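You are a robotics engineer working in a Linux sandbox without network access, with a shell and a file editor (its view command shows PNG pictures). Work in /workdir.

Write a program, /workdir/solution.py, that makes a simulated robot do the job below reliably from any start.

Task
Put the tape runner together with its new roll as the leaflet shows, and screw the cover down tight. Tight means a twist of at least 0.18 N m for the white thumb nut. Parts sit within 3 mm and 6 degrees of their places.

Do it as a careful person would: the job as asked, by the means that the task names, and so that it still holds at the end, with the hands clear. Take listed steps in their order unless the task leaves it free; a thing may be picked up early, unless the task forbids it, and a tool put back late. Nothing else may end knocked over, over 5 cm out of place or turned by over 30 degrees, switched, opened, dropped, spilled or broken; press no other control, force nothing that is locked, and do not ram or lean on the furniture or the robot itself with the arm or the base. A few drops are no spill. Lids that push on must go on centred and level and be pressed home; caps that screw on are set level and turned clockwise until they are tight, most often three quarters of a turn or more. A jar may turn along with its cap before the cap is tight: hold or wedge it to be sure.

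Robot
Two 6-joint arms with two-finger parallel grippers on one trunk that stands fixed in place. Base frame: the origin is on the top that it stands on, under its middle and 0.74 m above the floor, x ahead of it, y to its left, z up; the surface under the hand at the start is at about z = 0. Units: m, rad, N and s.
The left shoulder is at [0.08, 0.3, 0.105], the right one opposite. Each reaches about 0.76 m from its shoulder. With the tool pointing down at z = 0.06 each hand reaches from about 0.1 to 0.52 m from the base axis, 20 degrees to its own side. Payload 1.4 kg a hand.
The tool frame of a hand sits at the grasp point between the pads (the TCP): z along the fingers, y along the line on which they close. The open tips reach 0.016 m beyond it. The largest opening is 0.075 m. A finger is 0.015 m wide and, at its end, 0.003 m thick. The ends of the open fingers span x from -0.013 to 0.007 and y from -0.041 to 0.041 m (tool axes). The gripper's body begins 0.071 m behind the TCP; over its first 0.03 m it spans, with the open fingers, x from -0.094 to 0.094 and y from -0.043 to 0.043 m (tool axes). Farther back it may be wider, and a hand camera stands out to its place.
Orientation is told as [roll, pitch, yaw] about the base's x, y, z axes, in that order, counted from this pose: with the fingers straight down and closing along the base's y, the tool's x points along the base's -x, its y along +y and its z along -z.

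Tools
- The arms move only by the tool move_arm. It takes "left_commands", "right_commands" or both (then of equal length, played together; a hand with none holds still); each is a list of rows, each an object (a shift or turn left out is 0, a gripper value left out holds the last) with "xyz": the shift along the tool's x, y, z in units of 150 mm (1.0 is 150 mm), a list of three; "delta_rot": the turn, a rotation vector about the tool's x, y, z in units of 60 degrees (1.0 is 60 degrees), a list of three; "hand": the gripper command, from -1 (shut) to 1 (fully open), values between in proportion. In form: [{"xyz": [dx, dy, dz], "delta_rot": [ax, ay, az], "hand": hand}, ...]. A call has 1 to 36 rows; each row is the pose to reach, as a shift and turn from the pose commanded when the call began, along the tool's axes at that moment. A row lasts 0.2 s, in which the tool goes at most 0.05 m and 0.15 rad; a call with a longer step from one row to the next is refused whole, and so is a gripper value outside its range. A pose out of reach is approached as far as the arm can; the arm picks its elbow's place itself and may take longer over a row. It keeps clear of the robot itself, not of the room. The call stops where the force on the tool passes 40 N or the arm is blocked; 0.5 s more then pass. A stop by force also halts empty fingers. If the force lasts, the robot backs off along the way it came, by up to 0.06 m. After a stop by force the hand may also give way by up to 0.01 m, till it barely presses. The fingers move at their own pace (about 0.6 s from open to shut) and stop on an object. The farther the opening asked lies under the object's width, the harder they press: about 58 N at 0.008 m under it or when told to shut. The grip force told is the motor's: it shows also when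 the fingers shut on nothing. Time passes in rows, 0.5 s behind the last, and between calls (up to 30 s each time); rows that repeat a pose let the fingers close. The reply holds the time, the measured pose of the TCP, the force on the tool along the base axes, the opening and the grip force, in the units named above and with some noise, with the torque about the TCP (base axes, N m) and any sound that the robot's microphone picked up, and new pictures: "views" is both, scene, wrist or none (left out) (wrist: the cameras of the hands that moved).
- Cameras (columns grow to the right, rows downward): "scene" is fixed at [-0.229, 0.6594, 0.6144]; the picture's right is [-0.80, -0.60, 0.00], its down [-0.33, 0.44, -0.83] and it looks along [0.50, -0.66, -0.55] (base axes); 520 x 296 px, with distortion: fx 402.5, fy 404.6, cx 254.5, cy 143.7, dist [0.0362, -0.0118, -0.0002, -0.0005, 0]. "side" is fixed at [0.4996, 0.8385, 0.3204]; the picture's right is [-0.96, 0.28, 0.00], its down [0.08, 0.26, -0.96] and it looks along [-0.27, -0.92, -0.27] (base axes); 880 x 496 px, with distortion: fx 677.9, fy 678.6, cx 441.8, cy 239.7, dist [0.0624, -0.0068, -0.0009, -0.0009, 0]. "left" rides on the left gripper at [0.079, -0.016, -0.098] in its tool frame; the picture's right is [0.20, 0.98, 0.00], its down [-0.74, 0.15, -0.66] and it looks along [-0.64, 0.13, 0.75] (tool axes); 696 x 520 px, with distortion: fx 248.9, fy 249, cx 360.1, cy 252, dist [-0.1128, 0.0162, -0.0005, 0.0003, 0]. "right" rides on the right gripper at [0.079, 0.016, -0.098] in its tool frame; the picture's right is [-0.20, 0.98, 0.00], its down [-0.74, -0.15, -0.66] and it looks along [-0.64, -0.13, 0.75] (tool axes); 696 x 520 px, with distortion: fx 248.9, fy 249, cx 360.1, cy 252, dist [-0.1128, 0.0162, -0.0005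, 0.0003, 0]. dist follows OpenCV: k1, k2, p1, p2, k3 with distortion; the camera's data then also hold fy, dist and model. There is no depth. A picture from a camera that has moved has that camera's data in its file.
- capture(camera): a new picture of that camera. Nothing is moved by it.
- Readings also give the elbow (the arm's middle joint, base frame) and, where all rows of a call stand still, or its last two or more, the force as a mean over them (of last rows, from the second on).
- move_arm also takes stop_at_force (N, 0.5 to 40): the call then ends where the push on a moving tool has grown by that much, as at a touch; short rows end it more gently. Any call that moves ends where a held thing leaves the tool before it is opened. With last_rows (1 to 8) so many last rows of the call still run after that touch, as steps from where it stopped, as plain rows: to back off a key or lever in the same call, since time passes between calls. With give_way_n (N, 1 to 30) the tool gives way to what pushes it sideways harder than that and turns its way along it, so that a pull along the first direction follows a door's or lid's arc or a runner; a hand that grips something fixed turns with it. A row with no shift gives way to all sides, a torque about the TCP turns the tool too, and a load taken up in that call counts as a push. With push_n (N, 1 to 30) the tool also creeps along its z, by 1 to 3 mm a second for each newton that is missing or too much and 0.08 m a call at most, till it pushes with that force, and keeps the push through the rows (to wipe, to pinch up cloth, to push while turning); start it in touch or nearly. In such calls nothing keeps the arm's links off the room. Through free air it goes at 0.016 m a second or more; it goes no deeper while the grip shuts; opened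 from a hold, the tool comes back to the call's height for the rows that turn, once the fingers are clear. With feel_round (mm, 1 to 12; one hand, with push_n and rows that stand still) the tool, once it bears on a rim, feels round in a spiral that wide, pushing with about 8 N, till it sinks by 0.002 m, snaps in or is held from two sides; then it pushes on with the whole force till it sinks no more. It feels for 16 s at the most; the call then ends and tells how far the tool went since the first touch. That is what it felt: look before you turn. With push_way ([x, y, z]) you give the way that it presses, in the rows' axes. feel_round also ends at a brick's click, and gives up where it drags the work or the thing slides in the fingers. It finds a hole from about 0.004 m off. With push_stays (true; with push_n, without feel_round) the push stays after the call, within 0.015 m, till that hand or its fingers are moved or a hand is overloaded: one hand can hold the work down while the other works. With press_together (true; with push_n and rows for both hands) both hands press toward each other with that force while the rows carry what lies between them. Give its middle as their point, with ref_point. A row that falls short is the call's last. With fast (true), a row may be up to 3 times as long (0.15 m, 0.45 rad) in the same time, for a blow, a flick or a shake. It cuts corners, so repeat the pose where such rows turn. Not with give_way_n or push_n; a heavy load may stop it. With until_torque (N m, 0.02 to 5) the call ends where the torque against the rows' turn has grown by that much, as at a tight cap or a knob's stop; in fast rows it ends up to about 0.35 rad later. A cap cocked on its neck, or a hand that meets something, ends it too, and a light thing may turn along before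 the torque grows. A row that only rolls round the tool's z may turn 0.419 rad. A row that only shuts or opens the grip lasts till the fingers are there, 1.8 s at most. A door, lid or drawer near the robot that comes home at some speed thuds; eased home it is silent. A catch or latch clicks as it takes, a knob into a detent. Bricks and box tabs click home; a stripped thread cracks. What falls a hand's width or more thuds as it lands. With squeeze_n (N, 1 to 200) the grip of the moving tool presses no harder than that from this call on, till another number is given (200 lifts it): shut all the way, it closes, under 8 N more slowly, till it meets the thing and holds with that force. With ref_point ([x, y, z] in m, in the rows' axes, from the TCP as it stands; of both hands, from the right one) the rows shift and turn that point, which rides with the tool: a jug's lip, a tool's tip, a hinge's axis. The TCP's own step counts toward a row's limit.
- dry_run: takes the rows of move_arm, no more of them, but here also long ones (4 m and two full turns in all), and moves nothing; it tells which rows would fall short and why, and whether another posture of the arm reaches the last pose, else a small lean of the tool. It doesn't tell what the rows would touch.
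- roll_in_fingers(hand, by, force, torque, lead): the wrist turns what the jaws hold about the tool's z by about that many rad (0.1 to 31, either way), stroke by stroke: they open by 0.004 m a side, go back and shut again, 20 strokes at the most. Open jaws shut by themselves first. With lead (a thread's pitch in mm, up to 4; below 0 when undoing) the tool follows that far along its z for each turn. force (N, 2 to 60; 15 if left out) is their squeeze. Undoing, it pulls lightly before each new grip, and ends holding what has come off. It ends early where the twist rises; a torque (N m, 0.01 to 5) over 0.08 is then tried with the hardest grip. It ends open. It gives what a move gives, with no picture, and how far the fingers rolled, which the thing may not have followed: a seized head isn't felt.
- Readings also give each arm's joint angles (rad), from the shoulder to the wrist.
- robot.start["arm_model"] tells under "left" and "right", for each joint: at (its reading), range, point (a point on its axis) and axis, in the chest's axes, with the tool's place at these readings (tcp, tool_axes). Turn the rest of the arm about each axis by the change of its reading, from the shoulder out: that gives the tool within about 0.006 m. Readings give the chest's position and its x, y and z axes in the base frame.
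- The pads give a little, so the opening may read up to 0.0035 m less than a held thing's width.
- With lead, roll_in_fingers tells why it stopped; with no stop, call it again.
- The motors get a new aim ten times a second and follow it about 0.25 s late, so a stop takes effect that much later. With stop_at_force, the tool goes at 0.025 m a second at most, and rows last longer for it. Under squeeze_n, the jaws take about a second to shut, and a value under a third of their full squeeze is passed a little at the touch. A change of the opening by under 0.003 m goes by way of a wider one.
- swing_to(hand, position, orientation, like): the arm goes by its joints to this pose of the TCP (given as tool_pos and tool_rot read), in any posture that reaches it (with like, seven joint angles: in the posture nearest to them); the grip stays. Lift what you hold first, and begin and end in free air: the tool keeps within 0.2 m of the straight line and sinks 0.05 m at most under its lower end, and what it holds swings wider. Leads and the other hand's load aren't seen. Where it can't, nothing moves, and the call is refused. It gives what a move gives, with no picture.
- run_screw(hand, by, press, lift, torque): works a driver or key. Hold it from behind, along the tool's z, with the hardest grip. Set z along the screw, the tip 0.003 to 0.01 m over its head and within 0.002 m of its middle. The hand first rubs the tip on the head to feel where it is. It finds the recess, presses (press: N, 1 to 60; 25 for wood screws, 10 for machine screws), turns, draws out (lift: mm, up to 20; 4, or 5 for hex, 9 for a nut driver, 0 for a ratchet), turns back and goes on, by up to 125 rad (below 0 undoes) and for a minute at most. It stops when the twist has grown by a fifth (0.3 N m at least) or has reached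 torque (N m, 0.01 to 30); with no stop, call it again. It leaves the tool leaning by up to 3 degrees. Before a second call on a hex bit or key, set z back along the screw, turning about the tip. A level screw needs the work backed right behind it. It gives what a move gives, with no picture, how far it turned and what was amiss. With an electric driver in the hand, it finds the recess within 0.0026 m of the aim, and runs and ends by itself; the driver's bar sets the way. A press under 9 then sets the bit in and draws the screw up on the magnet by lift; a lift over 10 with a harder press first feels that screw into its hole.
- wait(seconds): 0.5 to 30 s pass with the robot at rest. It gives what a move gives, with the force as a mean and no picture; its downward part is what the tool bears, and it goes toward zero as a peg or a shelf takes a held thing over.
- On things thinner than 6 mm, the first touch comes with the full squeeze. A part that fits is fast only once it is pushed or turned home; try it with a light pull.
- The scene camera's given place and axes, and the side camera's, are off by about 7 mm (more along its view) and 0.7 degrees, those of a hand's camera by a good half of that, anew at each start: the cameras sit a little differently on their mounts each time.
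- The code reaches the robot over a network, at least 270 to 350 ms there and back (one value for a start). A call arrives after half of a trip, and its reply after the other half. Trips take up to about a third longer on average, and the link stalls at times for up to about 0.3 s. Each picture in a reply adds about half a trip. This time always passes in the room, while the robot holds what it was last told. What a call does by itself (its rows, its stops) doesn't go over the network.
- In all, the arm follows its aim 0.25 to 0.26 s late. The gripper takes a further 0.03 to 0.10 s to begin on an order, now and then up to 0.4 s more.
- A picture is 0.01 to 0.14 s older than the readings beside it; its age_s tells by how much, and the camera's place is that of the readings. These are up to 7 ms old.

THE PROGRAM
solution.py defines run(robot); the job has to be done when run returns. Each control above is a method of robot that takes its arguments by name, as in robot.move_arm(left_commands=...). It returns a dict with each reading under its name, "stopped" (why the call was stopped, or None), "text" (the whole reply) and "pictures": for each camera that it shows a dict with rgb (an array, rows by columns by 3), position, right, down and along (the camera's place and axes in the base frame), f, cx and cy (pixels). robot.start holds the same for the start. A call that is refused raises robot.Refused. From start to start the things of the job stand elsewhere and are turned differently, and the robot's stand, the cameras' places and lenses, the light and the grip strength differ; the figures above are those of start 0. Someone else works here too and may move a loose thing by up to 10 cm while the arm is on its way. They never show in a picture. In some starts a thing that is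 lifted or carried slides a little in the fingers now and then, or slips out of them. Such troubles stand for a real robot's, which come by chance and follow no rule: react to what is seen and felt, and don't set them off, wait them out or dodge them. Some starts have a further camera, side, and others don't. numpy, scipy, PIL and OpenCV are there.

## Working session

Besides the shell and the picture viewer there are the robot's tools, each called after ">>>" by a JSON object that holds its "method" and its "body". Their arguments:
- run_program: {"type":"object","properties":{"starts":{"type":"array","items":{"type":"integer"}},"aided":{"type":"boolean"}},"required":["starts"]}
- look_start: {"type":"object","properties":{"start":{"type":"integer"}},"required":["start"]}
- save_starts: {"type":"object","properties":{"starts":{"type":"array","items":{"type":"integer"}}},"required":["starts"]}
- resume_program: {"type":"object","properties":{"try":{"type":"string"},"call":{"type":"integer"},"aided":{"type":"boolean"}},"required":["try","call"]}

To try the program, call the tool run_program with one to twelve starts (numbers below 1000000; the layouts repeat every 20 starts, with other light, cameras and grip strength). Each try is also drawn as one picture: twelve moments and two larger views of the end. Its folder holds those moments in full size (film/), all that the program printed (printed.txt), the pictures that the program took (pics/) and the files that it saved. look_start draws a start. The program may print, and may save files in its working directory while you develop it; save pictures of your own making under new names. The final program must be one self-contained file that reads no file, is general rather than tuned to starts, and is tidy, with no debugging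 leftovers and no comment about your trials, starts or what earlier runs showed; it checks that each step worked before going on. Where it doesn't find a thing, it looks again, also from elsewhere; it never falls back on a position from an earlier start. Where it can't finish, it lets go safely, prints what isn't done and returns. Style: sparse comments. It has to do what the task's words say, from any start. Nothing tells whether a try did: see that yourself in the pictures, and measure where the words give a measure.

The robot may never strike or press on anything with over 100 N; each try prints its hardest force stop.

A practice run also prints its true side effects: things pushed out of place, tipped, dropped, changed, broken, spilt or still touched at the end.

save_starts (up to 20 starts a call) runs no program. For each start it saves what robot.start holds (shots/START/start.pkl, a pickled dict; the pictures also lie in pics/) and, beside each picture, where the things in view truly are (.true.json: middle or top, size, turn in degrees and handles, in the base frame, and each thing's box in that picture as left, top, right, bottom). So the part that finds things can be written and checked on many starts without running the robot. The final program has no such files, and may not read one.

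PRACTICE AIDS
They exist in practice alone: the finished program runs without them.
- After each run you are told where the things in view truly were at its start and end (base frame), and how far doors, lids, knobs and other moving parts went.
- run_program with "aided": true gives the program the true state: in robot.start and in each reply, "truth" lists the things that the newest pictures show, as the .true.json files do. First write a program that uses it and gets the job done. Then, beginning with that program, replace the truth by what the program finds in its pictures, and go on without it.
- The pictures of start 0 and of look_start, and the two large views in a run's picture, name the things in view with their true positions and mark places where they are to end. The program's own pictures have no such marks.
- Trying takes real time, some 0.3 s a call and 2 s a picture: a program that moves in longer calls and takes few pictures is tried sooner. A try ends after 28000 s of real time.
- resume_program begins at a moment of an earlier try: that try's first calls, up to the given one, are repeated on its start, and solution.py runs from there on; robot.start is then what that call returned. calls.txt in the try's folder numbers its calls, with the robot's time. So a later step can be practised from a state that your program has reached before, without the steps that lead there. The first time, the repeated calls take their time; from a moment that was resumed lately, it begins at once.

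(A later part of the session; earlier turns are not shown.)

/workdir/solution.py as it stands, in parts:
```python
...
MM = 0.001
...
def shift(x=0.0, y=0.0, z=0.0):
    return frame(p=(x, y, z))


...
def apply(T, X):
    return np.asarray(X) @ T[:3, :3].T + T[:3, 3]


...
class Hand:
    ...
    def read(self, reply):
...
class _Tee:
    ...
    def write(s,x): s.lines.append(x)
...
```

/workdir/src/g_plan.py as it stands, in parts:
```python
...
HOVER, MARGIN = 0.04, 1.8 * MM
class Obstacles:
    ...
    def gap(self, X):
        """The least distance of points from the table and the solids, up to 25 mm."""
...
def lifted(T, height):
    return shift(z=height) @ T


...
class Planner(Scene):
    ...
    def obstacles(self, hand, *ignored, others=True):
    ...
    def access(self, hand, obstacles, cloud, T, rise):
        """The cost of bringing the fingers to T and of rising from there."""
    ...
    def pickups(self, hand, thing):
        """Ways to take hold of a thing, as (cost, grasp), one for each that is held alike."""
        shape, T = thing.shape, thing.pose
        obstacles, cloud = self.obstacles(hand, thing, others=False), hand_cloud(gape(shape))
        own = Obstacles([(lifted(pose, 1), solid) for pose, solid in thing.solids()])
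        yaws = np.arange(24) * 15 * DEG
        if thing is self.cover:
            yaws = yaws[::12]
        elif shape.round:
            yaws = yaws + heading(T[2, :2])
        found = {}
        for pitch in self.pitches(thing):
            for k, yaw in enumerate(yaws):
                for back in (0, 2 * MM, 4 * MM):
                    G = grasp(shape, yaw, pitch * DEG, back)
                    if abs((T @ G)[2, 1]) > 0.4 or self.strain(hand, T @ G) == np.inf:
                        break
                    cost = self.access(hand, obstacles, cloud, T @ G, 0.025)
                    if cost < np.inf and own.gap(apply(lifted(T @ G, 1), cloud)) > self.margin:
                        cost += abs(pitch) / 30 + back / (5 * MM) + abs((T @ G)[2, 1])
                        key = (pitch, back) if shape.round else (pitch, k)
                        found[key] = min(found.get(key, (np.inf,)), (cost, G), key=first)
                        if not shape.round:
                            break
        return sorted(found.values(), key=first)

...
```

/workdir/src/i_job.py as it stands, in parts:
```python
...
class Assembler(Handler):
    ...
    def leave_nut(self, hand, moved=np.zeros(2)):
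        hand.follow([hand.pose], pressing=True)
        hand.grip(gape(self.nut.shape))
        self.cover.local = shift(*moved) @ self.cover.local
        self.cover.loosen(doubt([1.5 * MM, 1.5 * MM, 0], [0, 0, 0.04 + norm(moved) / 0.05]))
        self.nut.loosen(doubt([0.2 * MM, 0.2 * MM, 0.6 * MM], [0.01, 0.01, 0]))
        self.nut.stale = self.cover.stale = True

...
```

```bash
cd /workdir; cat src/i_job.py src/z_run.py; cat dev/rec.py
```

```text
# ---------------------------------------------------------------- the job

# In the leaflet's order: the pin that a part goes on, the height of its seat, and
# the heights of its foot at which it meets something that guides it (mm).
SEATS = {"small wheel": ("drive", 5.2, [26.4]), "large wheel": ("post", 5.2, [48.5]),
         "spool": ("drive", 9.2, [30.2]), "tape roll": ("post", 9.2, [48.5, 30.2]),
         "guide roller": ("guide", 4.6, [26.4]), "nose roller": ("nose", 4.6, [26.4]),
         "cover": ("post", 5.2, [20.5, 9]), "thumb nut": ("post", 41.4, [48.5])}
THREAD = 5.5 * MM
# The twist to reach beyond that of running down (N m), and the push that keeps the runner from turning along (N).
TIGHT, PUSH = 0.31, 22


class Assembler(Handler):
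    def __init__(self, robot):
        super().__init__(robot)
        self.parts = [next(t for t in self.things if t.name == name) for name in SEATS]
        self.fitted, self.misses, self.tight, self.running = 0, 0, False, [0.05]

    @property
    def base(self):
        """What shows of the runner."""
        return self.cover if self.case.parent is self.cover else self.case

    def seat(self, part):
        pin, height, _ = SEATS[part.name]
        return self.case.pose @ shift(*np.array([*PINS[pin][:2], height]) * MM)

    def mouths(self, part):
        """How far over its seat a part meets its guides."""
        return (np.array(SEATS[part.name][2]) - SEATS[part.name][1]) * MM

    def rise(self, part):
        return max(self.mouths(part)[0] + 0.008, 0.033 * (part is self.cover))

    def seating(self, part):
        return [(0, lambda G: self.seat(part) if slant(G) < 27 * DEG else None)]

    def misfit(self, part):
        """Where a part is, seen from its seat, leaving out the spin of a round one."""
        T = inv(self.seat(part)) @ part.pose
        return frame(between(UP, T[:3, 2]), T[:3, 3]) if part.shape.round else T

    def seated(self, part):
        error = untwist(self.misfit(part))
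        most = (3.5 * MM, 1.9 * MM, 3 * DEG) if part is self.cover else (2.5 * MM, 2.5 * MM, 6 * DEG)
        return norm(error[:2]) < most[0] and -8 * MM < error[2] < most[1] and norm(error[3:]) < most[2]

    def over_seat(self, hand, height, offset=(0, 0)):
        part, seat = hand.load, self.seat(hand.load)
        return self.holding(hand, seat @ shift(*offset, height) @ inv(self.misfit(part)) @ inv(seat) @ part.pose)

    def sight(self, hand, base):
        """Measures a held part against what it goes on, as far as that shows."""
        seen = self.study(hand, self.picture(hand), [hand.load, base])
        for thing in (hand.load, base):
            if thing and thing not in seen:
                thing.stale = True
                raise Setback(f"the {thing.name} is not in sight")

    def nudge(self, hand, height, offset=(0, 0), step=0.004):
        self.glide(hand, self.over_seat(hand, height, offset), step, rest=2)
        self.sight(hand, None if hand.load is self.cover else self.base)

    def line_up(self, hand, height):
        ends = np.array([PINS["post"], PINS["nose"]]) * MM * [hand.load is self.cover, 0, 0]
        for tries in range(4):
            T = self.misfit(hand.load)
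            if (norm((apply(T, ends) - ends)[:, :2], axis=1).max() < (0.8 + 0.15 * tries) * MM
                    and T[2, 3] < height + 4 * MM and tilt(T) < 1.5 * DEG):
                return
            self.nudge(hand, height)

    def thread(self, hand):
        """Lowers a part onto its pin, feeling a little to the sides where it does not go."""
        part = hand.load
        for mouth in self.mouths(part):
            depth = max(mouth - 7 * MM, -MM)
            for offset in [(0, 0), (0, 0), *ring(1.2 * MM, sides=5)[[0, 2, 4, 1, 3]]]:
                self.line_up(hand, mouth + 3 * MM)
                self.nudge(hand, depth, offset, 0.002)
                if self.misfit(part)[2, 3] < (mouth + max(depth, 0)) / 2:
                    break
                self.nudge(hand, mouth + 4 * MM)
            else:
                raise Setback(f"the {part.name} does not go on")
        self.glide(hand, self.over_seat(hand, -0.5 * MM), 0.002, rest=2)

    def present(self, hand, target):
        """Brings a held part over its seat. The cover stops beside it first, to see the case."""
        part = hand.load
        goal = self.holding(hand, lifted(target, self.rise(part)))
        if part is self.cover:
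            asides = filter(hand.reaches, [shift(*offset, 0.018) @ goal for offset in ring(0.075, sides=12)])
            self.travel(hand, max(asides, key=lambda T: self.share(hand, self.case, T), default=goal))
            self.sight(hand, self.case)
            goal = self.over_seat(hand, self.rise(part))
        self.travel(hand, goal)
        self.sight(hand, None if part is self.cover else self.base)
        if norm(self.misfit(part)[:2, 3]) > 0.012:
            raise Setback("the runner has moved")

    def fit_part(self, hand):
        """Puts a held part on. Returns whether there was a way."""
        part = hand.load
        self.locate(self.base)
        _, target = self.placing(hand, part, inv(part.local), self.seating(part), self.rise(part))
        if target is None:
            return False
        self.present(hand, target)
        self.thread(hand)
        self.release(hand, doubt([0.7 * MM, 0.7 * MM, 2 * MM], [0.03, 0.03, 0.01]))
        self.withdraw(hand)
        self.study(hand, self.picture(hand), [part, self.base])
        return True

    def clear(self, point, possible, but=None):
        """Picks up the neighbour of a point without which a step is possible, or else the nearest."""
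        def rank(thing):
            thing.known = False
            helps = possible()
            thing.known = True
            return not helps, norm(thing.middle - point) - thing.shape.radius

        near = [t for t in self.loose(but) if t is not self.base and norm(t.middle - point) < 0.13 + t.shape.radius]
        for thing in sorted(near, key=rank):
            self.reserved = [self.outline(thing, thing.pose)]
            if self.take(thing, partial(self.spots, thing)):
                return
        self.margin = MARGIN / 4
        raise Setback("there is too little room")

    def free_sites(self):
        return [(cost, lambda G, T=T: T) for cost, T, blockers in self.sites() if not blockers][:60]

    def take_case(self):
        """Picks up the case to lay it flat and in reach, or first what is in the way of that."""
        for _, site, blockers in self.sites()[:1]:
            self.reserved = [self.outline(self.case, site)]
            if any(self.take(thing, partial(self.spots, thing)) for thing in blockers):
                return
        self.reserved = []
        if not self.take(self.case, self.free_sites):
            self.clear(self.case.middle, lambda: self.plan(self.case, self.free_sites, 0.02)[1])

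    def ways_on(self, part):
        """The (hand, grasp) by which a part could be put on its seat."""
        ways = [(hand, grasp(part.shape, yaw, pitch * DEG))
                for pitch, yaw, hand in product((0, -16), (0, np.pi)[:2 - part.shape.round], self.hands)]
        return [(hand, G) for hand, G in ways
                if self.placing(hand, part, G, self.seating(part), self.rise(part))[1] is not None]

    def take_part(self, part):
        """Picks up a part for its seat, or to lay it handier, or picks up what is in the way."""
        if self.take(part, partial(self.seating, part), self.rise(part)):
            return
        ways = self.ways_on(part)
        if not ways:
            self.clear(self.seat(part)[:3, 3], partial(self.ways_on, part), part)
        elif not self.take(part, partial(self.spots, part, ways)):
            self.clear(part.middle, lambda: any(self.pickups(hand, part) for hand in self.hands), part)

    def strokes(self):
        """The hand for the nut, and its grasps along the longest clockwise stroke."""
        best, centre = (0, None, []), shift(*self.nut.pose[:3, 3])
        for pitch, hand in product((0, -8, -16, -24), self.hands):
            obstacles, cloud = self.obstacles(hand, self.nut, others=False), hand_cloud(gape(self.nut.shape))
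            radial, run = heading(self.nut.middle - hand.arm.waist), []
            for yaw in radial + np.arange(75, -76, -7.5) * DEG:
                G = grasp(self.nut.shape, yaw, pitch * DEG, 1.5 * MM)
                cost = self.access(hand, obstacles, cloud, centre @ G, -0.012)
                run = run + [(cost, G)] if cost < np.inf else []
                merit = len(run) > 6 and len(run) / (1 - pitch / 8) - np.mean([cost for cost, _ in run])
                if merit > best[0]:
                    best = merit, hand, [G for _, G in run[:len(run) - (len(run) - 1) % 4]]
        if best[1] is None:
            raise Setback("the thumb nut is out of reach")
        return best[1:]

    def grip_nut(self, hand, G):
        """Takes hold of the nut on its post. Returns the frame about whose z it turns."""
        for _ in range(2):
            if not self.look(hand, self.nut, self.cover) and self.nut.stale:
                raise Setback("the thumb nut is not in sight")
            goal = shift(*self.nut.pose[:3, 3]) @ G
            near = distance(hand.pose, goal) < 5 * MM
            hand.settle(goal, MM, 2)
            if near:
                break
        hand.grip(0)
        if abs(hand.opening - self.nut.shape.width + MM) > 3 * MM:
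            self.leave_nut(hand)
            raise Setback("the thumb nut is not gripped squarely")
        return shift(*self.nut.pose[:2, 3], (hand.pose @ inv(G))[2, 3])

    def leave_nut(self, hand, moved=np.zeros(2)):
        hand.follow([hand.pose], pressing=True)
        hand.grip(gape(self.nut.shape))
        self.cover.local = shift(*moved) @ self.cover.local
        self.cover.loosen(doubt([1.5 * MM, 1.5 * MM, 0], [0, 0, 0.04 + norm(moved) / 0.05]))
        self.nut.loosen(doubt([0.2 * MM, 0.2 * MM, 0.6 * MM], [0.01, 0.01, 0]))
        self.nut.stale = self.cover.stale = True

    def nut_down(self):
        return self.misfit(self.nut)[2, 3] < 2.2 * MM - THREAD

    def run_nut(self, hand, poses, depth, torque):
        if hand.follow([lifted(T, -depth) for T in poses], pressing=True, until_torque=torque):
            self.running.append(hand.torque[2])

    def snug(self, hand, poses):
        """Bears on the nut and turns it, in small steps once it gets stiff. Returns whether it got tight."""
        depth, free, twists = 8 * MM, hand.force[2], []
        for k, T in enumerate(poses[:1] + poses):
            if not hand.follow([lifted(T, -depth)], rest=3, pressing=True):
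                break
            depth = min(depth + np.clip((PUSH - hand.force[2] + free) / 2500, -3 * MM, 4 * MM), 16 * MM)
            twists.append(hand.torque[2] - np.median(self.running))
            twist_now, sliding = np.mean(twists[-2:]), norm((hand.pose - T)[:2, 3]) > 6 * MM
            if k > 2 and twist_now > TIGHT - 0.06 * sliding:
                print(f"The thumb nut takes {twist_now:.2f} N m more than in running down.")
                return True
            if sliding:
                break
            if k == 3 and twist_now < 0.08:
                self.run_nut(hand, poses[k:], depth, 0.25)
                break
        return False

    def tighten(self):
        """Runs the nut down stroke by stroke until it is tight."""
        self.locate(self.cover)
        hand, grasps = self.strokes()
        self.travel(hand, shift(*self.nut.pose[:3, 3]) @ grasps[0] @ shift(z=-0.02), gape(self.nut.shape))
        for _ in range(11 * 48 // (len(grasps) - 1)):
            axis = self.grip_nut(hand, grasps[0])
            poses, gripped = [axis @ G for G in grasps], hand.pose @ inv(grasps[0])
            if self.nut_down():
                self.tight = self.snug(hand, poses)
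            else:
                self.run_nut(hand, poses[:1] + poses, 4 * MM, 0.4)
            done = np.argmin([norm(hand.pose[:3, :3] - G[:3, :3]) for G in grasps])
            moved = (hand.pose @ inv(grasps[done]) - gripped)[:2, 3]
            moved *= ramp(norm(moved), 3 * MM, 6 * MM)
            self.leave_nut(hand, moved)
            if self.tight:
                break
            self.move(hand, [shift(*moved) @ T for T in poses[done::-1]], rest=2)
        self.withdraw(hand)
        self.look(hand, self.nut, self.cover)
        self.tight &= self.nut_down()
        if not self.tight:
            raise Setback("the thumb nut is not down and tight")

    def unload(self, hand, part):
        """Fits what a hand holds if that is due and can be done, and else puts it down."""
        thing, self.misses = hand.load, self.misses + 1
        if not (thing is part and self.misses < 4 and self.fit_part(hand)
                or thing is self.case and self.put_down(hand, self.free_sites())
                or thing is part and self.put_down(hand, self.spots(part, self.ways_on(part)))
                or self.put_down(hand, self.spots(thing))):
            raise Setback(f"there is no place for the {thing.name}")
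        self.misses, self.reserved = 0, []

    def sited(self):
        return self.fitted > 0 or self.case.parent is None and self.siting(self.case.pose) < 2

    def step(self):
        """Does the next thing that the job needs."""
        if not self.board.known:
            return self.survey()
        part = self.parts[self.fitted] if self.fitted < len(self.parts) else None
        for hand in self.hands:
            if hand.load:
                return self.unload(hand, part if self.sited() else None)
        self.misses = 0
        for thing in self.things:
            if not thing.known and not thing.missed:
                thing.missed = True
                self.locate(thing)
        self.locate(self.base)
        if not self.sited():
            return self.take_case()
        if not part:
            return self.tighten()
        self.locate(part)
        if not self.seated(part):
            return self.take_part(part)
        if part is self.cover:
            self.case.attach(part)
        else:
            part.attach(self.case)
        self.fitted, self.margin = self.fitted + 1, MARGIN

    def attempt(self, action, *arguments):
        """Returns whether an action went without a setback."""
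        try:
            action(*arguments)
        except (Setback, self.robot.Refused) as setback:
            print(f"Setback: {setback}.")
            return False
        return True

    def work(self):
        setbacks = 0
        for _ in range(100):
            fitted = self.fitted
            if not self.attempt(self.step):
                setbacks += 1
                for hand in self.hands:
                    self.attempt(self.recover, hand)
            if self.fitted > fitted:
                setbacks = 0
            if self.tight or setbacks > 7:
                return

    def stand_clear(self):
        for hand in self.hands:
            if hand.load:
                self.attempt(self.put_down, hand, self.spots(hand.load))
            if hand.load:
                self.attempt(self.let_go, hand)
            if self.board.known:
                self.attempt(self.park, hand)


def run(robot):
    job = Assembler(robot)
    job.work()
    job.stand_clear()
    if job.tight:
        print("The tape runner is put together and its cover is screwed down tight.")
    else:
        left = [f"fitting the {part.name}" for part in job.parts[job.fitted:]]
        print("Not done:", ", ".join(left + ["tightening the thumb nut"]))


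# ---- dev recorder
import pickle as _pickle, traceback as _tb, time as _time, sys as _sys
np.set_printoptions(precision=1,suppress=True,linewidth=200)
def _dump(sc):
    names={id(x):x.name for x in sc.things+[sc.board]};names.update({id(h):h.side for h in sc.hands});names[id(None)]=None
    return dict(cov=sc.filter.covariance.astype(np.float64).copy(),
        hands=[dict(offsets=h.offsets,play=h.play,base=h.base,q=h.q,aim=h.aim,mount=h.mount,load=names[id(h.load)],reply={k:v for k,v in h.reply.items() if k not in('pictures','truth','text')}) for h in sc.hands],
        things=[dict(parent=names[id(t.parent)],local=t.local,known=t.known,resting=t.resting,stale=t.stale) for t in sc.things+[sc.board]],
        extra={k:v for k,v in vars(sc).items() if isinstance(v,(bool,int,float,np.bool_,np.ndarray)) or k=='reserved'})
def _restore(sc,d):
    by={x.name:x for x in sc.things+[sc.board]};by.update({h.side:h for h in sc.hands});by[None]=None
    for h,s in zip(sc.hands,d['hands']):
        h.read(s['reply']);h.offsets,h.play,h.base,h.q,h.mount,h.load=s['offsets'],s['play'],s['base'],s['q'],s['mount'],by[s['load']];h.nudge(np.zeros(18));h.aim=s.get('aim',h.reading)
    for t,s in zip(sc.things+[sc.board],d['things']):
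        t.parent,t.local,t.known,t.resting=by[s['parent']],s['local'],s['known'],s['resting'];t.stale=s.get('stale',False)
    sc.filter.covariance=d['cov'].copy();vars(sc).update(d['extra'])
class _Rec:
    def __init__(s, robot):
        s._r=robot; s.start=robot.start; s.Refused=robot.Refused; s.log=[('start',{},s._strip(robot.start))]; s.n=0; s.states={}; s.sc=None
    def _strip(s, r):
        r=dict(r)
        if r.get('pictures'):
            r['pictures']={k:{**p,'rgb':cv2.imencode('.jpg',p['rgb'][...,::-1],[cv2.IMWRITE_JPEG_QUALITY,98,cv2.IMWRITE_JPEG_SAMPLING_FACTOR,cv2.IMWRITE_JPEG_SAMPLING_FACTOR_444])[1].tobytes(),'bgr':1} for k,p in r['pictures'].items() if k in('left','right')}
        return r
    def __getattr__(s, name):
        if name.startswith('_'): raise AttributeError(name)
        f=getattr(s._r,name)
        def call(**kw):
            r=f(**kw); s.n+=1; s.log.append((name,kw,s._strip(r)))
            if name=='capture' and s.sc: s.states[s.n]=_dump(s.sc)
            if name!='move_arm' and name!='capture': print('   ',s.n,name,kw,r['text'][:300].replace('\n',' '))
            return r
        return call
def _fmt(a):
    if isinstance(a,Thing): return a.name
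    if isinstance(a,Hand): return a.side
    if isinstance(a,float): return '%.4f'%a
    if isinstance(a,np.ndarray) and a.shape==(4,4): return str((a[:3,3]*1000).round())
    if isinstance(a,(bool,int,str)) or a is None: return str(a)
    if isinstance(a,tuple): return '('+','.join(map(_fmt,a))+')'
    return '.'
def _trace(cls,name,state=False):
    if not hasattr(cls,name): return
    f=getattr(cls,name)
    def g(self,*a,**k):
        REC.sc=self
        if state: REC.states[('at',REC.n)]=_dump(self)
        print(f'#{REC.n} {name}',*map(_fmt,a));return f(self,*a,**k)
    setattr(cls,name,g)
def _install():
    for n in 'survey take pick put_down release line_up hold take_case take_part clear recover snug stand_clear'.split(): _trace(Assembler,n)
    for n in 'fit_part present tighten step'.split(): _trace(Assembler,n,True)
    follow,accept,track,detect,transfer,grip=Hand.follow,Scene.accept,Scene.track,Scene.detect,Planner.transfer,Hand.grip
    def _follow(h,poses,*a,**k):
        r=follow(h,poses,*a,**k);e=poses[-1][:3,3]-h.pose[:3,3]
        m=''
        if h.load and h.load.name in SEATS and norm(REC.sc.misfit(h.load)[:2,3])<.02: x=untwist(REC.sc.misfit(h.load));m=f'misfit {x[:3]*1000} {x[3:]/DEG}'
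        print(f'   {REC.n} mv {h.side[0]} n{len(poses)} at {(h.pose[:3,3]*1000).round()} short {e*1000} {rotvec(poses[-1][:3,:3]@h.pose[:3,:3].T)/DEG} F{h.force} T{h.torque[2]:.2f} w{h.opening*1000:.1f} {(h.stopped or "")[:110]} {h.reply.get("sound") or ""} {m}');return r
    def _grip(h,*a,**k):
        grip(h,*a,**k);print(f'   {REC.n} grip {a} -> {h.opening*1000:.1f} F{h.force} {h.stopped or ""}')
    def _accept(s,h,t,fit):
        s._last=fit;accept(s,h,t,fit)
    def _track(s,h,v,t,wanted):
        b=inv(h.pose)@t.pose;s._last=None;r=track(s,h,v,t,wanted)
        if wanted:
            f=s._last or s.measure(h,v,t);a=inv(h.pose)@t.pose;m=''
            if t.name in SEATS and s.case.known and norm(s.misfit(t)[:2,3])<.02: x=untwist(s.misfit(t));m=f'misfit {x[:3]*1000} {x[3:]/DEG}'
            print(f'   {REC.n} see {t.name} {r} q{f.quality:.2f} sc{f.score:.2f} sh{f.share:.2f} su{f.surprise:.0f} d{(a[:3,3]-b[:3,3])*1000} {rotvec(a[:3,:3]@b[:3,:3].T)/DEG} tilt{tilt(t.pose)/DEG:.1f}{"r"*bool(t.resting)} {m}')
        return r
    def _detect(s,h,v,t,*a,**k):
        r=detect(s,h,v,t,*a,**k)
        if r: print(f'   {REC.n} detect {t.name} {(t.middle*1000).round()} tilt{tilt(t.pose)/DEG:.1f}{"r"*bool(t.resting)}')
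        return r
    def _transfer(s,t,*a,**k):
        t0=_time.process_time();r=transfer(s,t,*a,**k)
        if r[1]:
            P,Q=t.pose@r[2],r[3]@r[2]
            print(f'   plan {t.name} cost{r[0]:.1f} {r[1].side} pitch {np.arcsin(P[2,0])/DEG:.0f}->{np.arcsin(Q[2,0])/DEG:.0f} yaw {heading(-P[:2,0])/DEG:.0f}->{heading(-Q[:2,0])/DEG:.0f} to {_fmt(r[3])} {_time.process_time()-t0:.1f}s')
        else: print('   plan',t.name,'none')
        return r
    Hand.follow,Scene.accept,Scene.track,Scene.detect,Planner.transfer,Hand.grip=_follow,_accept,_track,_detect,_transfer,_grip
def _pic(p):
    if not isinstance(p['rgb'],bytes): return p
    im=cv2.imdecode(np.frombuffer(p['rgb'],np.uint8),1);return {**p,'rgb':im[...,::-1].copy() if p.get('bgr') else im}
def resumed(robot,folder,call):
    log=_pickle.load(open(f'/workdir/runs/{folder}/log.pkl','rb'));states=_pickle.load(open(f'/workdir/runs/{folder}/states.pkl','rb'))
    now=robot.start;st=dict(log[0][2]);st['pictures']={k:_pic(p) for k,p in st['pictures'].items()}
    robot.start=st;robot.log=log[:1]+[None]*call;robot.n=call
    sc=Assembler(robot)
    for h in sc.hands: h.lens=View(st['pictures'][h.side])
    _restore(sc,states[('at',call)] if ('at',call) in states else states[call]);robot.sc=sc
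    return sc
class _Tee:
    def __init__(s): s.lines=[]
    def write(s,x): s.lines.append(x)
    def flush(s): pass
_run=run
def run(robot):
    global REC
    REC=rec=_Rec(robot); t=_time.process_time();_install();out=_sys.stdout;_sys.stdout=tee=_Tee()
    try: _run(rec)
    except Exception: _tb.print_exc(file=_sys.stdout)
    _sys.stdout=out;text=''.join(tee.lines);open('trace.txt','w').write(text)
    print('\n'.join(l[:160] for l in text.split('\n') if l and l[0] not in '# ')[-900:])
    print('calls',rec.n,'pics',sum(1 for l in rec.log if l and l[0]=='capture'),'cpu',round(_time.process_time()-t))
    _pickle.dump(rec.log,open('log.pkl','wb'));_pickle.dump(rec.states,open('states.pkl','wb'))
```

```bash
cd /workdir; cat dev/ed.py; python - <<'E'
import re
p='src/g_plan.py';s=open(p).read()
old="""                    cost = self.access(hand, obstacles, cloud, T @ G, 0.025)
                    if cost < np.inf and own.gap(apply(lifted(T @ G, 1), cloud)) > self.margin:
"""
new="""                    cost = self.access(hand, obstacles, cloud, T @ G, 0.025)
                    if (cost < np.inf and own.gap(apply(lifted(T @ G, 1), cloud)) > self.margin
                            and obstacles.gap(apply(T @ G @ shift(z=-HOVER), cloud)) > 3 * MM):
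"""
assert old in s
open(p,'w').write(s.replace(old,new))
p='src/i_job.py';s=open(p).read()
old="""    def leave_nut(self, hand, moved=np.zeros(2)):"""
new="""    def leave_nut(self, hand, moved=(0, 0)):"""
assert old in s
open(p,'w').write(s.replace(old,new))
E
dev/build.sh; awk 'length>120{print FILENAME": "FNR": "length}' src/*.py; python -m pyflakes solution.py 2>&1 | head; python - <<'E'
import ast,re,collections
src=open('/workdir/solution.py').read()
t=ast.parse(src)
names=set()
for n in ast.walk(t):
    if isinstance(n,(ast.FunctionDef,ast.ClassDef)): names.add(n.name)
    if isinstance(n,ast.Name) and isinstance(n.ctx,ast.Store): names.add(n.id)
    if isinstance(n,ast.Attribute) and isinstance(n.ctx,ast.Store): names.add(n.attr)
    if isinstance(n,ast.arg): names.add(n.arg)
for n in sorted(names):
    c=len(re.findall(r'\b'+re.escape(n)+r'\b',src))
    if c<2: print('once:',n)
E
```

```text
def edit(f,*pairs):
    s=open('/workdir/src/'+f).read()
    for a,b in zip(pairs[::2],pairs[1::2]):
        assert a in s,(f,a)
        s=s.replace(a,b)
    open('/workdir/src/'+f,'w').write(s)
def between(f,a,b,new):
    s=open('/workdir/src/'+f).read();i=s.index(a);j=s.index(b,i) if b else len(s)
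    open('/workdir/src/'+f,'w').write(s[:i]+new+s[j:])
2156 solution.py
python3.13: No module named pyflakes
```

>>> {"method": "run_program", "body": {"starts": [200,201,202,203,204,205,206,207,208,209,210,211], "aided": false}}

```text
start 200: the program ran to its end; ended at 685 s after 346 calls; force stops 0; side effects: none; picture: runs/029_start200/film.png
truly, at the start (base frame, m): tape runner case middle [0.28, 0.048, 0.033], turned -90.0 degrees; large drive wheel middle [0.424, 0.046, 0.021], turned -133.0 degrees; small drive wheel middle [0.459, 0.333, 0.021], turned -79.0 degrees; new tape roll middle [0.21, 0.296, 0.016], turned 146.0 degrees; red winding spool middle [0.384, 0.203, 0.016], turned -56.0 degrees; black nose roller middle [0.195, -0.03, 0.018], turned 76.0 degrees; green guide roller middle [0.16, -0.185, 0.01], turned -94.0 degrees; tape runner cover middle [0.366, -0.196, 0.031], turned -122.0 degrees; white thumb nut middle [0.229, -0.09, 0.015], turned 99.0 degrees; runner project board middle [0.32, 0.04, 0.004], turned -90.0 degrees; leaflet middle [0.586, 0.045, 0.133], turned -90.0 degrees
truly, at the end (base frame, m): tape runner case middle [0.276, 0.049, 0.033], turned -94.0 degrees; large drive wheel middle [0.273, 0.005, 0.026], turned -152.0 degrees; small drive wheel middle [0.277, 0.055, 0.026], turned -68.0 degrees; new tape roll middle [0.273, 0.004, 0.026], turned 38.0 degrees; red winding spool middle [0.276, 0.055, 0.026], turned -76.0 degrees; black nose roller middle [0.282, 0.13, 0.023], turned 72.0 degrees; green guide roller middle [0.284, 0.094, 0.023], turned -38.0 degrees; tape runner cover middle [0.276, 0.048, 0.035], turned -94.0 degrees; white thumb nut middle [0.273, 0.006, 0.051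], turned 108.0 degrees; runner project board middle [0.32, 0.04, 0.004], turned -90.0 degrees
The thumb nut takes 0.34 N m more than in running down.
The tape runner is put together and its cover is screwed down tight.

start 201: the program ran to its end; ended at 739 s after 382 calls; force stops 0; side effects: none; picture: runs/029_start201/film.png
truly, at the start (base frame, m): tape runner case middle [0.212, -0.035, 0.031], turned -84.0 degrees; large drive wheel middle [0.244, 0.287, 0.021], turned -77.0 degrees; small drive wheel middle [0.337, 0.302, 0.021], turned 70.0 degrees; new tape roll middle [0.485, 0.158, 0.016], turned 4.0 degrees; red winding spool middle [0.458, 0.324, 0.016], turned 146.0 degrees; black nose roller middle [0.382, 0.171, 0.018], turned -33.0 degrees; green guide roller middle [0.456, 0.109, 0.018], turned -79.0 degrees; tape runner cover middle [0.445, -0.021, 0.031], turned -90.0 degrees; white thumb nut middle [0.164, -0.171, 0.007], turned 165.0 degrees; runner project board middle [0.37, 0.09, 0.004], turned -90.0 degrees; leaflet middle [0.633, 0.11, 0.133], turned -91.0 degrees
truly, at the end (base frame, m): tape runner case middle [0.278, -0.016, 0.033], turned -80.0 degrees; large drive wheel middle [0.285, -0.059, 0.026], turned -158.0 degrees; small drive wheel middle [0.276, -0.009, 0.026], turned 49.0 degrees; new tape roll middle [0.286, -0.06, 0.026], turned -61.0 degrees; red winding spool middle [0.276, -0.009, 0.026], turned 162.0 degrees; black nose roller middle [0.263, 0.065, 0.023], turned -84.0 degrees; green guide roller middle [0.274, 0.031, 0.023], turned -114.0 degrees; tape runner cover middle [0.278, -0.016, 0.036], turned -80.0 degrees; white thumb nut middle [0.207, -0.169, 0.007], turned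 60.0 degrees; runner project board middle [0.37, 0.09, 0.004], turned -90.0 degrees
Setback: the left hand was stopped: stopped in row 16 (left hand): the held thing left the tool; the commanded pose is now the measured one.
The spool has slipped out.
Setback: the right hand was stopped: stopped in row 10 (right hand): the held thing left the tool; the commanded pose is now the measured one.
The thumb nut has slipped out.
Setback: the left hand was stopped: out of reach.
Setback: the left hand was stopped: out of reach.
Setback: the left hand was stopped: out of reach.
Setback: the thumb nut is not to be found.
Setback: there is too little room.
Setback: there is too little room.
Setback: there is too little room.
Not done: fitting the thumb nut, tightening the thumb nut

start 202: the program ran to its end; ended at 729 s after 385 calls; force stops 0; side effects: none; picture: runs/029_start202/film.png
truly, at the start (base frame, m): tape runner case middle [0.223, -0.006, 0.033], turned -47.0 degrees; large drive wheel middle [0.301, 0.399, 0.013], turned -77.0 degrees; small drive wheel middle [0.305, 0.126, 0.021], turned -55.0 degrees; new tape roll middle [0.199, 0.199, 0.012], turned -53.0 degrees; red winding spool middle [0.504, 0.148, 0.016], turned 95.0 degrees; black nose roller middle [0.234, -0.303, 0.01], turned -92.0 degrees; green guide roller middle [0.223, -0.161, 0.018], turned -169.0 degrees; tape runner cover middle [0.424, -0.2, 0.031], turned -65.0 degrees; white thumb nut middle [0.295, -0.176, 0.015], turned -114.0 degrees; runner project board middle [0.362, 0.036, 0.004], turned -91.0 degrees; leaflet middle [0.638, 0.027, 0.133], turned -89.0 degrees
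truly, at the end (base frame, m): tape runner case middle [0.269, -0.038, 0.033], turned -98.0 degrees; large drive wheel middle [0.262, -0.082, 0.026], turned 156.0 degrees; small drive wheel middle [0.269, -0.031, 0.026], turned -108.0 degrees; new tape roll middle [0.263, -0.082, 0.026], turned 136.0 degrees; red winding spool middle [0.269, -0.031, 0.026], turned 24.0 degrees; black nose roller middle [0.28, 0.043, 0.023], turned -54.0 degrees; green guide roller middle [0.28, 0.007, 0.023], turned -160.0 degrees; tape runner cover middle [0.268, -0.038, 0.035], turned -98.0 degrees; white thumb nut middle [0.262, -0.081, 0.051], turned -149.0 degrees; runner project board middle [0.362, 0.036, 0.004], turned -91.0 degrees
Setback: the left hand was stopped: stopped in row 22 (left hand): the held thing left the tool; the commanded pose is now the measured one.
The tape roll has slipped out.
The thumb nut takes 0.38 N m more than in running down.
The tape runner is put together and its cover is screwed down tight.

start 203: the program ran to its end; ended at 696 s after 364 calls; force stops 0; side effects: none; picture: runs/029_start203/film.png
truly, at the start (base frame, m): tape runner case middle [0.217, 0.188, 0.033], turned -1.0 degrees; large drive wheel middle [0.471, 0.277, 0.021], turned -107.0 degrees; small drive wheel middle [0.327, 0.079, 0.021], turned -60.0 degrees; new tape roll middle [0.339, 0.436, 0.016], turned 28.0 degrees; red winding spool middle [0.41, 0.113, 0.016], turned 86.0 degrees; black nose roller middle [0.271, -0.071, 0.018], turned 19.0 degrees; green guide roller middle [0.45, 0.146, 0.018], turned -44.0 degrees; tape runner cover middle [0.373, -0.061, 0.031], turned -86.0 degrees; white thumb nut middle [0.286, -0.193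, 0.007], turned 51.0 degrees; runner project board middle [0.363, 0.214, 0.004], turned -90.0 degrees; leaflet middle [0.633, 0.186, 0.133], turned -93.0 degrees
truly, at the end (base frame, m): tape runner case middle [0.27, 0.046, 0.033], turned -81.0 degrees; large drive wheel middle [0.276, 0.003, 0.026], turned -159.0 degrees; small drive wheel middle [0.269, 0.053, 0.026], turned -81.0 degrees; new tape roll middle [0.275, 0.003, 0.026], turned -54.0 degrees; red winding spool middle [0.269, 0.053, 0.026], turned 39.0 degrees; black nose roller middle [0.258, 0.126, 0.023], turned 29.0 degrees; green guide roller middle [0.268, 0.092, 0.023], turned -140.0 degrees; tape runner cover middle [0.27, 0.045, 0.035], turned -82.0 degrees; white thumb nut middle [0.276, 0.003, 0.051], turned 53.0 degrees; runner project board middle [0.362, 0.215, 0.004], turned -90.0 degrees; leaflet middle [0.633, 0.186, 0.133], turned -93.0 degrees
The thumb nut takes 0.34 N m more than in running down.
The tape runner is put together and its cover is screwed down tight.

start 204: the program ran to its end; ended at 748 s after 392 calls; force stops 0; side effects: none; picture: runs/029_start204/film.png
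truly, at the start (base frame, m): tape runner case middle [0.266, 0.128, 0.033], turned -76.0 degrees; large drive wheel middle [0.28, 0.339, 0.021], turned -73.0 degrees; small drive wheel middle [0.243, 0.266, 0.021], turned 88.0 degrees; new tape roll middle [0.251, 0.445, 0.013], turned -77.0 degrees; red winding spool middle [0.372, 0.485, 0.008], turned 48.0 degrees; black nose roller middle [0.2, -0.034, 0.009], turned -100.0 degrees; green guide roller middle [0.429, 0.138, 0.018], turned -77.0 degrees; tape runner cover middle [0.446, 0.018, 0.031], turned -91.0 degrees; white thumb nut middle [0.22, 0.0, 0.012], turned -124.0 degrees; runner project board middle [0.372, 0.13, 0.004], turned -91.0 degrees; leaflet middle [0.639, 0.172, 0.133], turned -92.0 degrees
truly, at the end (base frame, m): tape runner case middle [0.263, 0.13, 0.033], turned -79.0 degrees; large drive wheel middle [0.271, 0.087, 0.026], turned -151.0 degrees; small drive wheel middle [0.261, 0.136, 0.026], turned 41.0 degrees; new tape roll middle [0.272, 0.086, 0.026], turned 130.0 degrees; red winding spool middle [0.262, 0.135, 0.026], turned -77.0 degrees; green guide roller middle [0.259, 0.176, 0.023], turned -37.0 degrees; tape runner cover middle [0.263, 0.13, 0.035], turned -79.0 degrees; white thumb nut middle [0.271, 0.087, 0.051], turned -25.0 degrees; runner project board middle [0.371, 0.131, 0.004], turned -91.0 degrees; leaflet middle [0.639, 0.172, 0.133], turned -92.0 degrees
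The thumb nut takes 0.42 N m more than in running down.
The tape runner is put together and its cover is screwed down tight.

start 205: the program ran to its end; ended at 667 s after 351 calls; force stops 0; side effects: none; picture: runs/029_start205/film.png
truly, at the start (base frame, m): tape runner case middle [0.207, 0.072, 0.033], turned -6.0 degrees; large drive wheel middle [0.209, 0.26, 0.021], turned 115.0 degrees; small drive wheel middle [0.423, 0.232, 0.021], turned -145.0 degrees; new tape roll middle [0.281, 0.41, 0.008], turned -27.0 degrees; red winding spool middle [0.395, 0.112, 0.016], turned -145.0 degrees; black nose roller middle [0.174, -0.205, 0.018], turned -169.0 degrees; green guide roller middle [0.362, -0.236, 0.018], turned 76.0 degrees; tape runner cover middle [0.378, -0.075, 0.031], turned -74.0 degrees; white thumb nut middle [0.252, -0.097, 0.015], turned 80.0 degrees; runner project board middle [0.321, 0.019, 0.004], turned -91.0 degrees; leaflet middle [0.585, 0.04, 0.133], turned -90.0 degrees
truly, at the end (base frame, m): tape runner case middle [0.237, 0.006, 0.033], turned -93.0 degrees; large drive wheel middle [0.235, -0.038, 0.026], turned 23.0 degrees; small drive wheel middle [0.237, 0.013, 0.026], turned 153.0 degrees; new tape roll middle [0.236, -0.038, 0.026], turned -150.0 degrees; red winding spool middle [0.237, 0.013, 0.026], turned 167.0 degrees; black nose roller middle [0.241, 0.087, 0.023], turned -96.0 degrees; green guide roller middle [0.244, 0.052, 0.023], turned 120.0 degrees; tape runner cover middle [0.238, 0.005, 0.035], turned -93.0 degrees; white thumb nut middle [0.235, -0.038, 0.051], turned -5.0 degrees; runner project board middle [0.321, 0.019, 0.004], turned -91.0 degrees
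The thumb nut takes 0.35 N m more than in running down.
The tape runner is put together and its cover is screwed down tight.

start 206: the program ran to its end; ended at 671 s after 349 calls; force stops 0; side effects: none; picture: runs/029_start206/film.png
truly, at the start (base frame, m): tape runner case middle [0.205, 0.052, 0.031], turned 8.0 degrees; large drive wheel middle [0.366, 0.253, 0.021], turned -118.0 degrees; small drive wheel middle [0.501, -0.164, 0.021], turned 169.0 degrees; new tape roll middle [0.244, 0.239, 0.016], turned 46.0 degrees; red winding spool middle [0.426, 0.163, 0.016], turned -70.0 degrees; black nose roller middle [0.348, -0.066, 0.018], turned 1.0 degrees; green guide roller middle [0.385, -0.2, 0.018], turned -50.0 degrees; tape runner cover middle [0.315, -0.347, 0.023], turned -8.0 degrees; white thumb nut middle [0.3, -0.113, 0.015], turned -128.0 degrees; runner project board middle [0.375, 0.0, 0.004], turned -90.0 degrees; leaflet middle [0.635, -0.01, 0.133], turned -90.0 degrees
truly, at the end (base frame, m): tape runner case middle [0.287, 0.012, 0.033], turned 53.0 degrees; large drive wheel middle [0.314, 0.047, 0.026], turned -127.0 degrees; small drive wheel middle [0.283, 0.006, 0.026], turned -154.0 degrees; new tape roll middle [0.314, 0.046, 0.026], turned -67.0 degrees; red winding spool middle [0.283, 0.006, 0.026], turned -108.0 degrees; black nose roller middle [0.237, -0.053, 0.023], turned 7.0 degrees; green guide roller middle [0.255, -0.022, 0.023], turned -30.0 degrees; tape runner cover middle [0.287, 0.012, 0.035], turned 53.0 degrees; white thumb nut middle [0.313, 0.046, 0.051], turned -152.0 degrees; runner project board middle [0.375, 0.0, 0.004], turned -90.0 degrees
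The thumb nut takes 0.32 N m more than in running down.
The tape runner is put together and its cover is screwed down tight.

start 207: the program ran to its end; ended at 714 s after 360 calls; force stops 0; side effects: none; picture: runs/029_start207/film.png
truly, at the start (base frame, m): tape runner case middle [0.282, 0.084, 0.033], turned 12.0 degrees; large drive wheel middle [0.402, 0.34, 0.017], turned -138.0 degrees; small drive wheel middle [0.22, 0.261, 0.017], turned -107.0 degrees; new tape roll middle [0.336, 0.232, 0.016], turned 131.0 degrees; red winding spool middle [0.251, 0.326, 0.012], turned -39.0 degrees; black nose roller middle [0.153, -0.316, 0.01], turned 166.0 degrees; green guide roller middle [0.366, -0.106, 0.018], turned -23.0 degrees; tape runner cover middle [0.466, -0.066, 0.031], turned 83.0 degrees; white thumb nut middle [0.251, -0.235, 0.015], turned -71.0 degrees; runner project board middle [0.37, 0.014, 0.004], turned -91.0 degrees; leaflet middle [0.635, -0.01, 0.133], turned -90.0 degrees
truly, at the end (base frame, m): tape runner case middle [0.257, 0.027, 0.033], turned 61.0 degrees; large drive wheel middle [0.279, 0.066, 0.026], turned 61.0 degrees; small drive wheel middle [0.254, 0.022, 0.026], turned 134.0 degrees; new tape roll middle [0.278, 0.066, 0.026], turned 60.0 degrees; red winding spool middle [0.254, 0.022, 0.026], turned 142.0 degrees; black nose roller middle [0.218, -0.043, 0.023], turned -177.0 degrees; green guide roller middle [0.231, -0.01, 0.023], turned -21.0 degrees; tape runner cover middle [0.257, 0.028, 0.035], turned 61.0 degrees; white thumb nut middle [0.279, 0.065, 0.051], turned -67.0 degrees; runner project board middle [0.369, 0.014, 0.004], turned -91.0 degrees
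The thumb nut takes 0.38 N m more than in running down.
The tape runner is put together and its cover is screwed down tight.

start 208: the program ran to its end; ended at 705 s after 367 calls; force stops 0; side effects: none; picture: runs/029_start208/film.png
truly, at the start (base frame, m): tape runner case middle [0.212, -0.008, 0.032], turned 18.0 degrees; large drive wheel middle [0.399, 0.293, 0.02], turned 60.0 degrees; small drive wheel middle [0.412, -0.041, 0.021], turned 178.0 degrees; new tape roll middle [0.357, 0.161, 0.016], turned -16.0 degrees; red winding spool middle [0.229, 0.178, 0.016], turned -121.0 degrees; black nose roller middle [0.47, 0.054, 0.018], turned 67.0 degrees; green guide roller middle [0.429, -0.116, 0.018], turned -132.0 degrees; tape runner cover middle [0.359, -0.35, 0.028], turned -142.0 degrees; white thumb nut middle [0.182, -0.142, 0.007], turned 5.0 degrees; runner project board middle [0.37, -0.01, 0.004], turned -90.0 degrees; leaflet middle [0.636, -0.018, 0.133], turned -91.0 degrees
truly, at the end (base frame, m): tape runner case middle [0.273, -0.026, 0.033], turned -89.0 degrees; large drive wheel middle [0.274, -0.069, 0.026], turned -44.0 degrees; small drive wheel middle [0.273, -0.018, 0.026], turned -167.0 degrees; new tape roll middle [0.274, -0.069, 0.026], turned -60.0 degrees; red winding spool middle [0.273, -0.018, 0.026], turned -144.0 degrees; black nose roller middle [0.272, 0.056, 0.023], turned 22.0 degrees; green guide roller middle [0.278, 0.021, 0.023], turned -96.0 degrees; tape runner cover middle [0.273, -0.025, 0.035], turned -89.0 degrees; white thumb nut middle [0.273, -0.069, 0.051], turned -16.0 degrees; runner project board middle [0.37, -0.01, 0.004], turned -90.0 degrees
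Setback: the left hand was stopped: stopped in row 13 (left hand): the held thing left the tool; the commanded pose is now the measured one.
The spool has slipped out.
The thumb nut takes 0.38 N m more than in running down.
The tape runner is put together and its cover is screwed down tight.

start 209: the program ran to its end; ended at 710 s after 368 calls; force stops 0; side effects: none; picture: runs/029_start209/film.png
truly, at the start (base frame, m): tape runner case middle [0.225, 0.055, 0.033], turned 15.0 degrees; large drive wheel middle [0.434, 0.206, 0.021], turned 4.0 degrees; small drive wheel middle [0.357, 0.191, 0.021], turned 5.0 degrees; new tape roll middle [0.242, 0.289, 0.016], turned 24.0 degrees; red winding spool middle [0.33, 0.245, 0.016], turned -132.0 degrees; black nose roller middle [0.271, 0.172, 0.018], turned 39.0 degrees; green guide roller middle [0.427, -0.113, 0.018], turned -13.0 degrees; tape runner cover middle [0.439, 0.014, 0.031], turned 75.0 degrees; white thumb nut middle [0.223, -0.218, 0.012], turned 7.0 degrees; runner project board middle [0.363, 0.088, 0.004], turned -88.0 degrees; leaflet middle [0.632, 0.108, 0.133], turned -90.0 degrees
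truly, at the end (base frame, m): tape runner case middle [0.275, 0.012, 0.033], turned 44.0 degrees; large drive wheel middle [0.307, 0.042, 0.026], turned -43.0 degrees; small drive wheel middle [0.27, 0.006, 0.026], turned -42.0 degrees; new tape roll middle [0.307, 0.041, 0.026], turned -96.0 degrees; red winding spool middle [0.269, 0.006, 0.026], turned 138.0 degrees; black nose roller middle [0.216, -0.046, 0.023], turned -81.0 degrees; green guide roller middle [0.238, -0.018, 0.023], turned 0.0 degrees; tape runner cover middle [0.276, 0.012, 0.035], turned 44.0 degrees; white thumb nut middle [0.306, 0.042, 0.051], turned -124.0 degrees; runner project board middle [0.363, 0.088, 0.004], turned -88.0 degrees
The thumb nut takes 0.33 N m more than in running down.
The tape runner is put together and its cover is screwed down tight.

start 210: the program ran to its end; ended at 683 s after 353 calls; force stops 0; side effects: none; picture: runs/029_start210/film.png
truly, at the start (base frame, m): tape runner case middle [0.236, 0.106, 0.033], turned -110.0 degrees; large drive wheel middle [0.36, 0.194, 0.021], turned -94.0 degrees; small drive wheel middle [0.247, 0.305, 0.021], turned 7.0 degrees; new tape roll middle [0.421, 0.317, 0.016], turned 166.0 degrees; red winding spool middle [0.462, 0.19, 0.016], turned -79.0 degrees; black nose roller middle [0.3, -0.208, 0.018], turned -72.0 degrees; green guide roller middle [0.474, -0.256, 0.01], turned 103.0 degrees; tape runner cover middle [0.419, -0.082, 0.031], turned 171.0 degrees; white thumb nut middle [0.269, -0.067, 0.015], turned -105.0 degrees; runner project board middle [0.37, 0.09, 0.004], turned -90.0 degrees; leaflet middle [0.641, 0.048, 0.133], turned -89.0 degrees
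truly, at the end (base frame, m): tape runner case middle [0.3, 0.059, 0.033], turned 125.0 degrees; large drive wheel middle [0.275, 0.095, 0.026], turned -134.0 degrees; small drive wheel middle [0.304, 0.054, 0.026], turned -62.0 degrees; new tape roll middle [0.275, 0.095, 0.026], turned 111.0 degrees; red winding spool middle [0.303, 0.054, 0.026], turned -178.0 degrees; black nose roller middle [0.347, -0.007, 0.023], turned -67.0 degrees; green guide roller middle [0.323, 0.018, 0.023], turned -71.0 degrees; tape runner cover middle [0.3, 0.059, 0.035], turned 125.0 degrees; white thumb nut middle [0.275, 0.095, 0.051], turned -136.0 degrees; runner project board middle [0.37, 0.09, 0.004], turned -90.0 degrees
The thumb nut takes 0.35 N m more than in running down.
The tape runner is put together and its cover is screwed down tight.

start 211: the program ran to its end; ended at 790 s after 406 calls; force stops 0; side effects: none; picture: runs/029_start211/film.png
truly, at the start (base frame, m): tape runner case middle [0.237, 0.167, 0.033], turned 12.0 degrees; large drive wheel middle [0.427, 0.337, 0.021], turned -82.0 degrees; small drive wheel middle [0.216, 0.413, 0.018], turned 164.0 degrees; new tape roll middle [0.43, 0.22, 0.016], turned 118.0 degrees; red winding spool middle [0.364, 0.51, 0.008], turned -15.0 degrees; black nose roller middle [0.208, -0.021, 0.009], turned -92.0 degrees; green guide roller middle [0.359, 0.264, 0.018], turned 98.0 degrees; tape runner cover middle [0.445, 0.029, 0.031], turned -90.0 degrees; white thumb nut middle [0.227, -0.082, 0.015], turned -157.0 degrees; runner project board middle [0.37, 0.14, 0.004], turned -90.0 degrees; leaflet middle [0.631, 0.165, 0.133], turned -91.0 degrees
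truly, at the end (base frame, m): tape runner case middle [0.283, -0.001, 0.033], turned -62.0 degrees; large drive wheel middle [0.303, -0.039, 0.026], turned -145.0 degrees; small drive wheel middle [0.279, 0.006, 0.026], turned 103.0 degrees; new tape roll middle [0.303, -0.04, 0.026], turned 86.0 degrees; red winding spool middle [0.28, 0.006, 0.026], turned -151.0 degrees; black nose roller middle [0.244, 0.072, 0.023], turned 116.0 degrees; green guide roller middle [0.265, 0.042, 0.023], turned 52.0 degrees; tape runner cover middle [0.283, 0.0, 0.035], turned -62.0 degrees; white thumb nut middle [0.303, -0.039, 0.051], turned 171.0 degrees; runner project board middle [0.37, 0.14, 0.004], turned -90.0 degrees; leaflet middle [0.631, 0.165, 0.133], turned -91.0 degrees
Setback: the thumb nut does not go on.
The thumb nut takes 0.34 N m more than in running down.
The tape runner is put together and its cover is screwed down tight.
```

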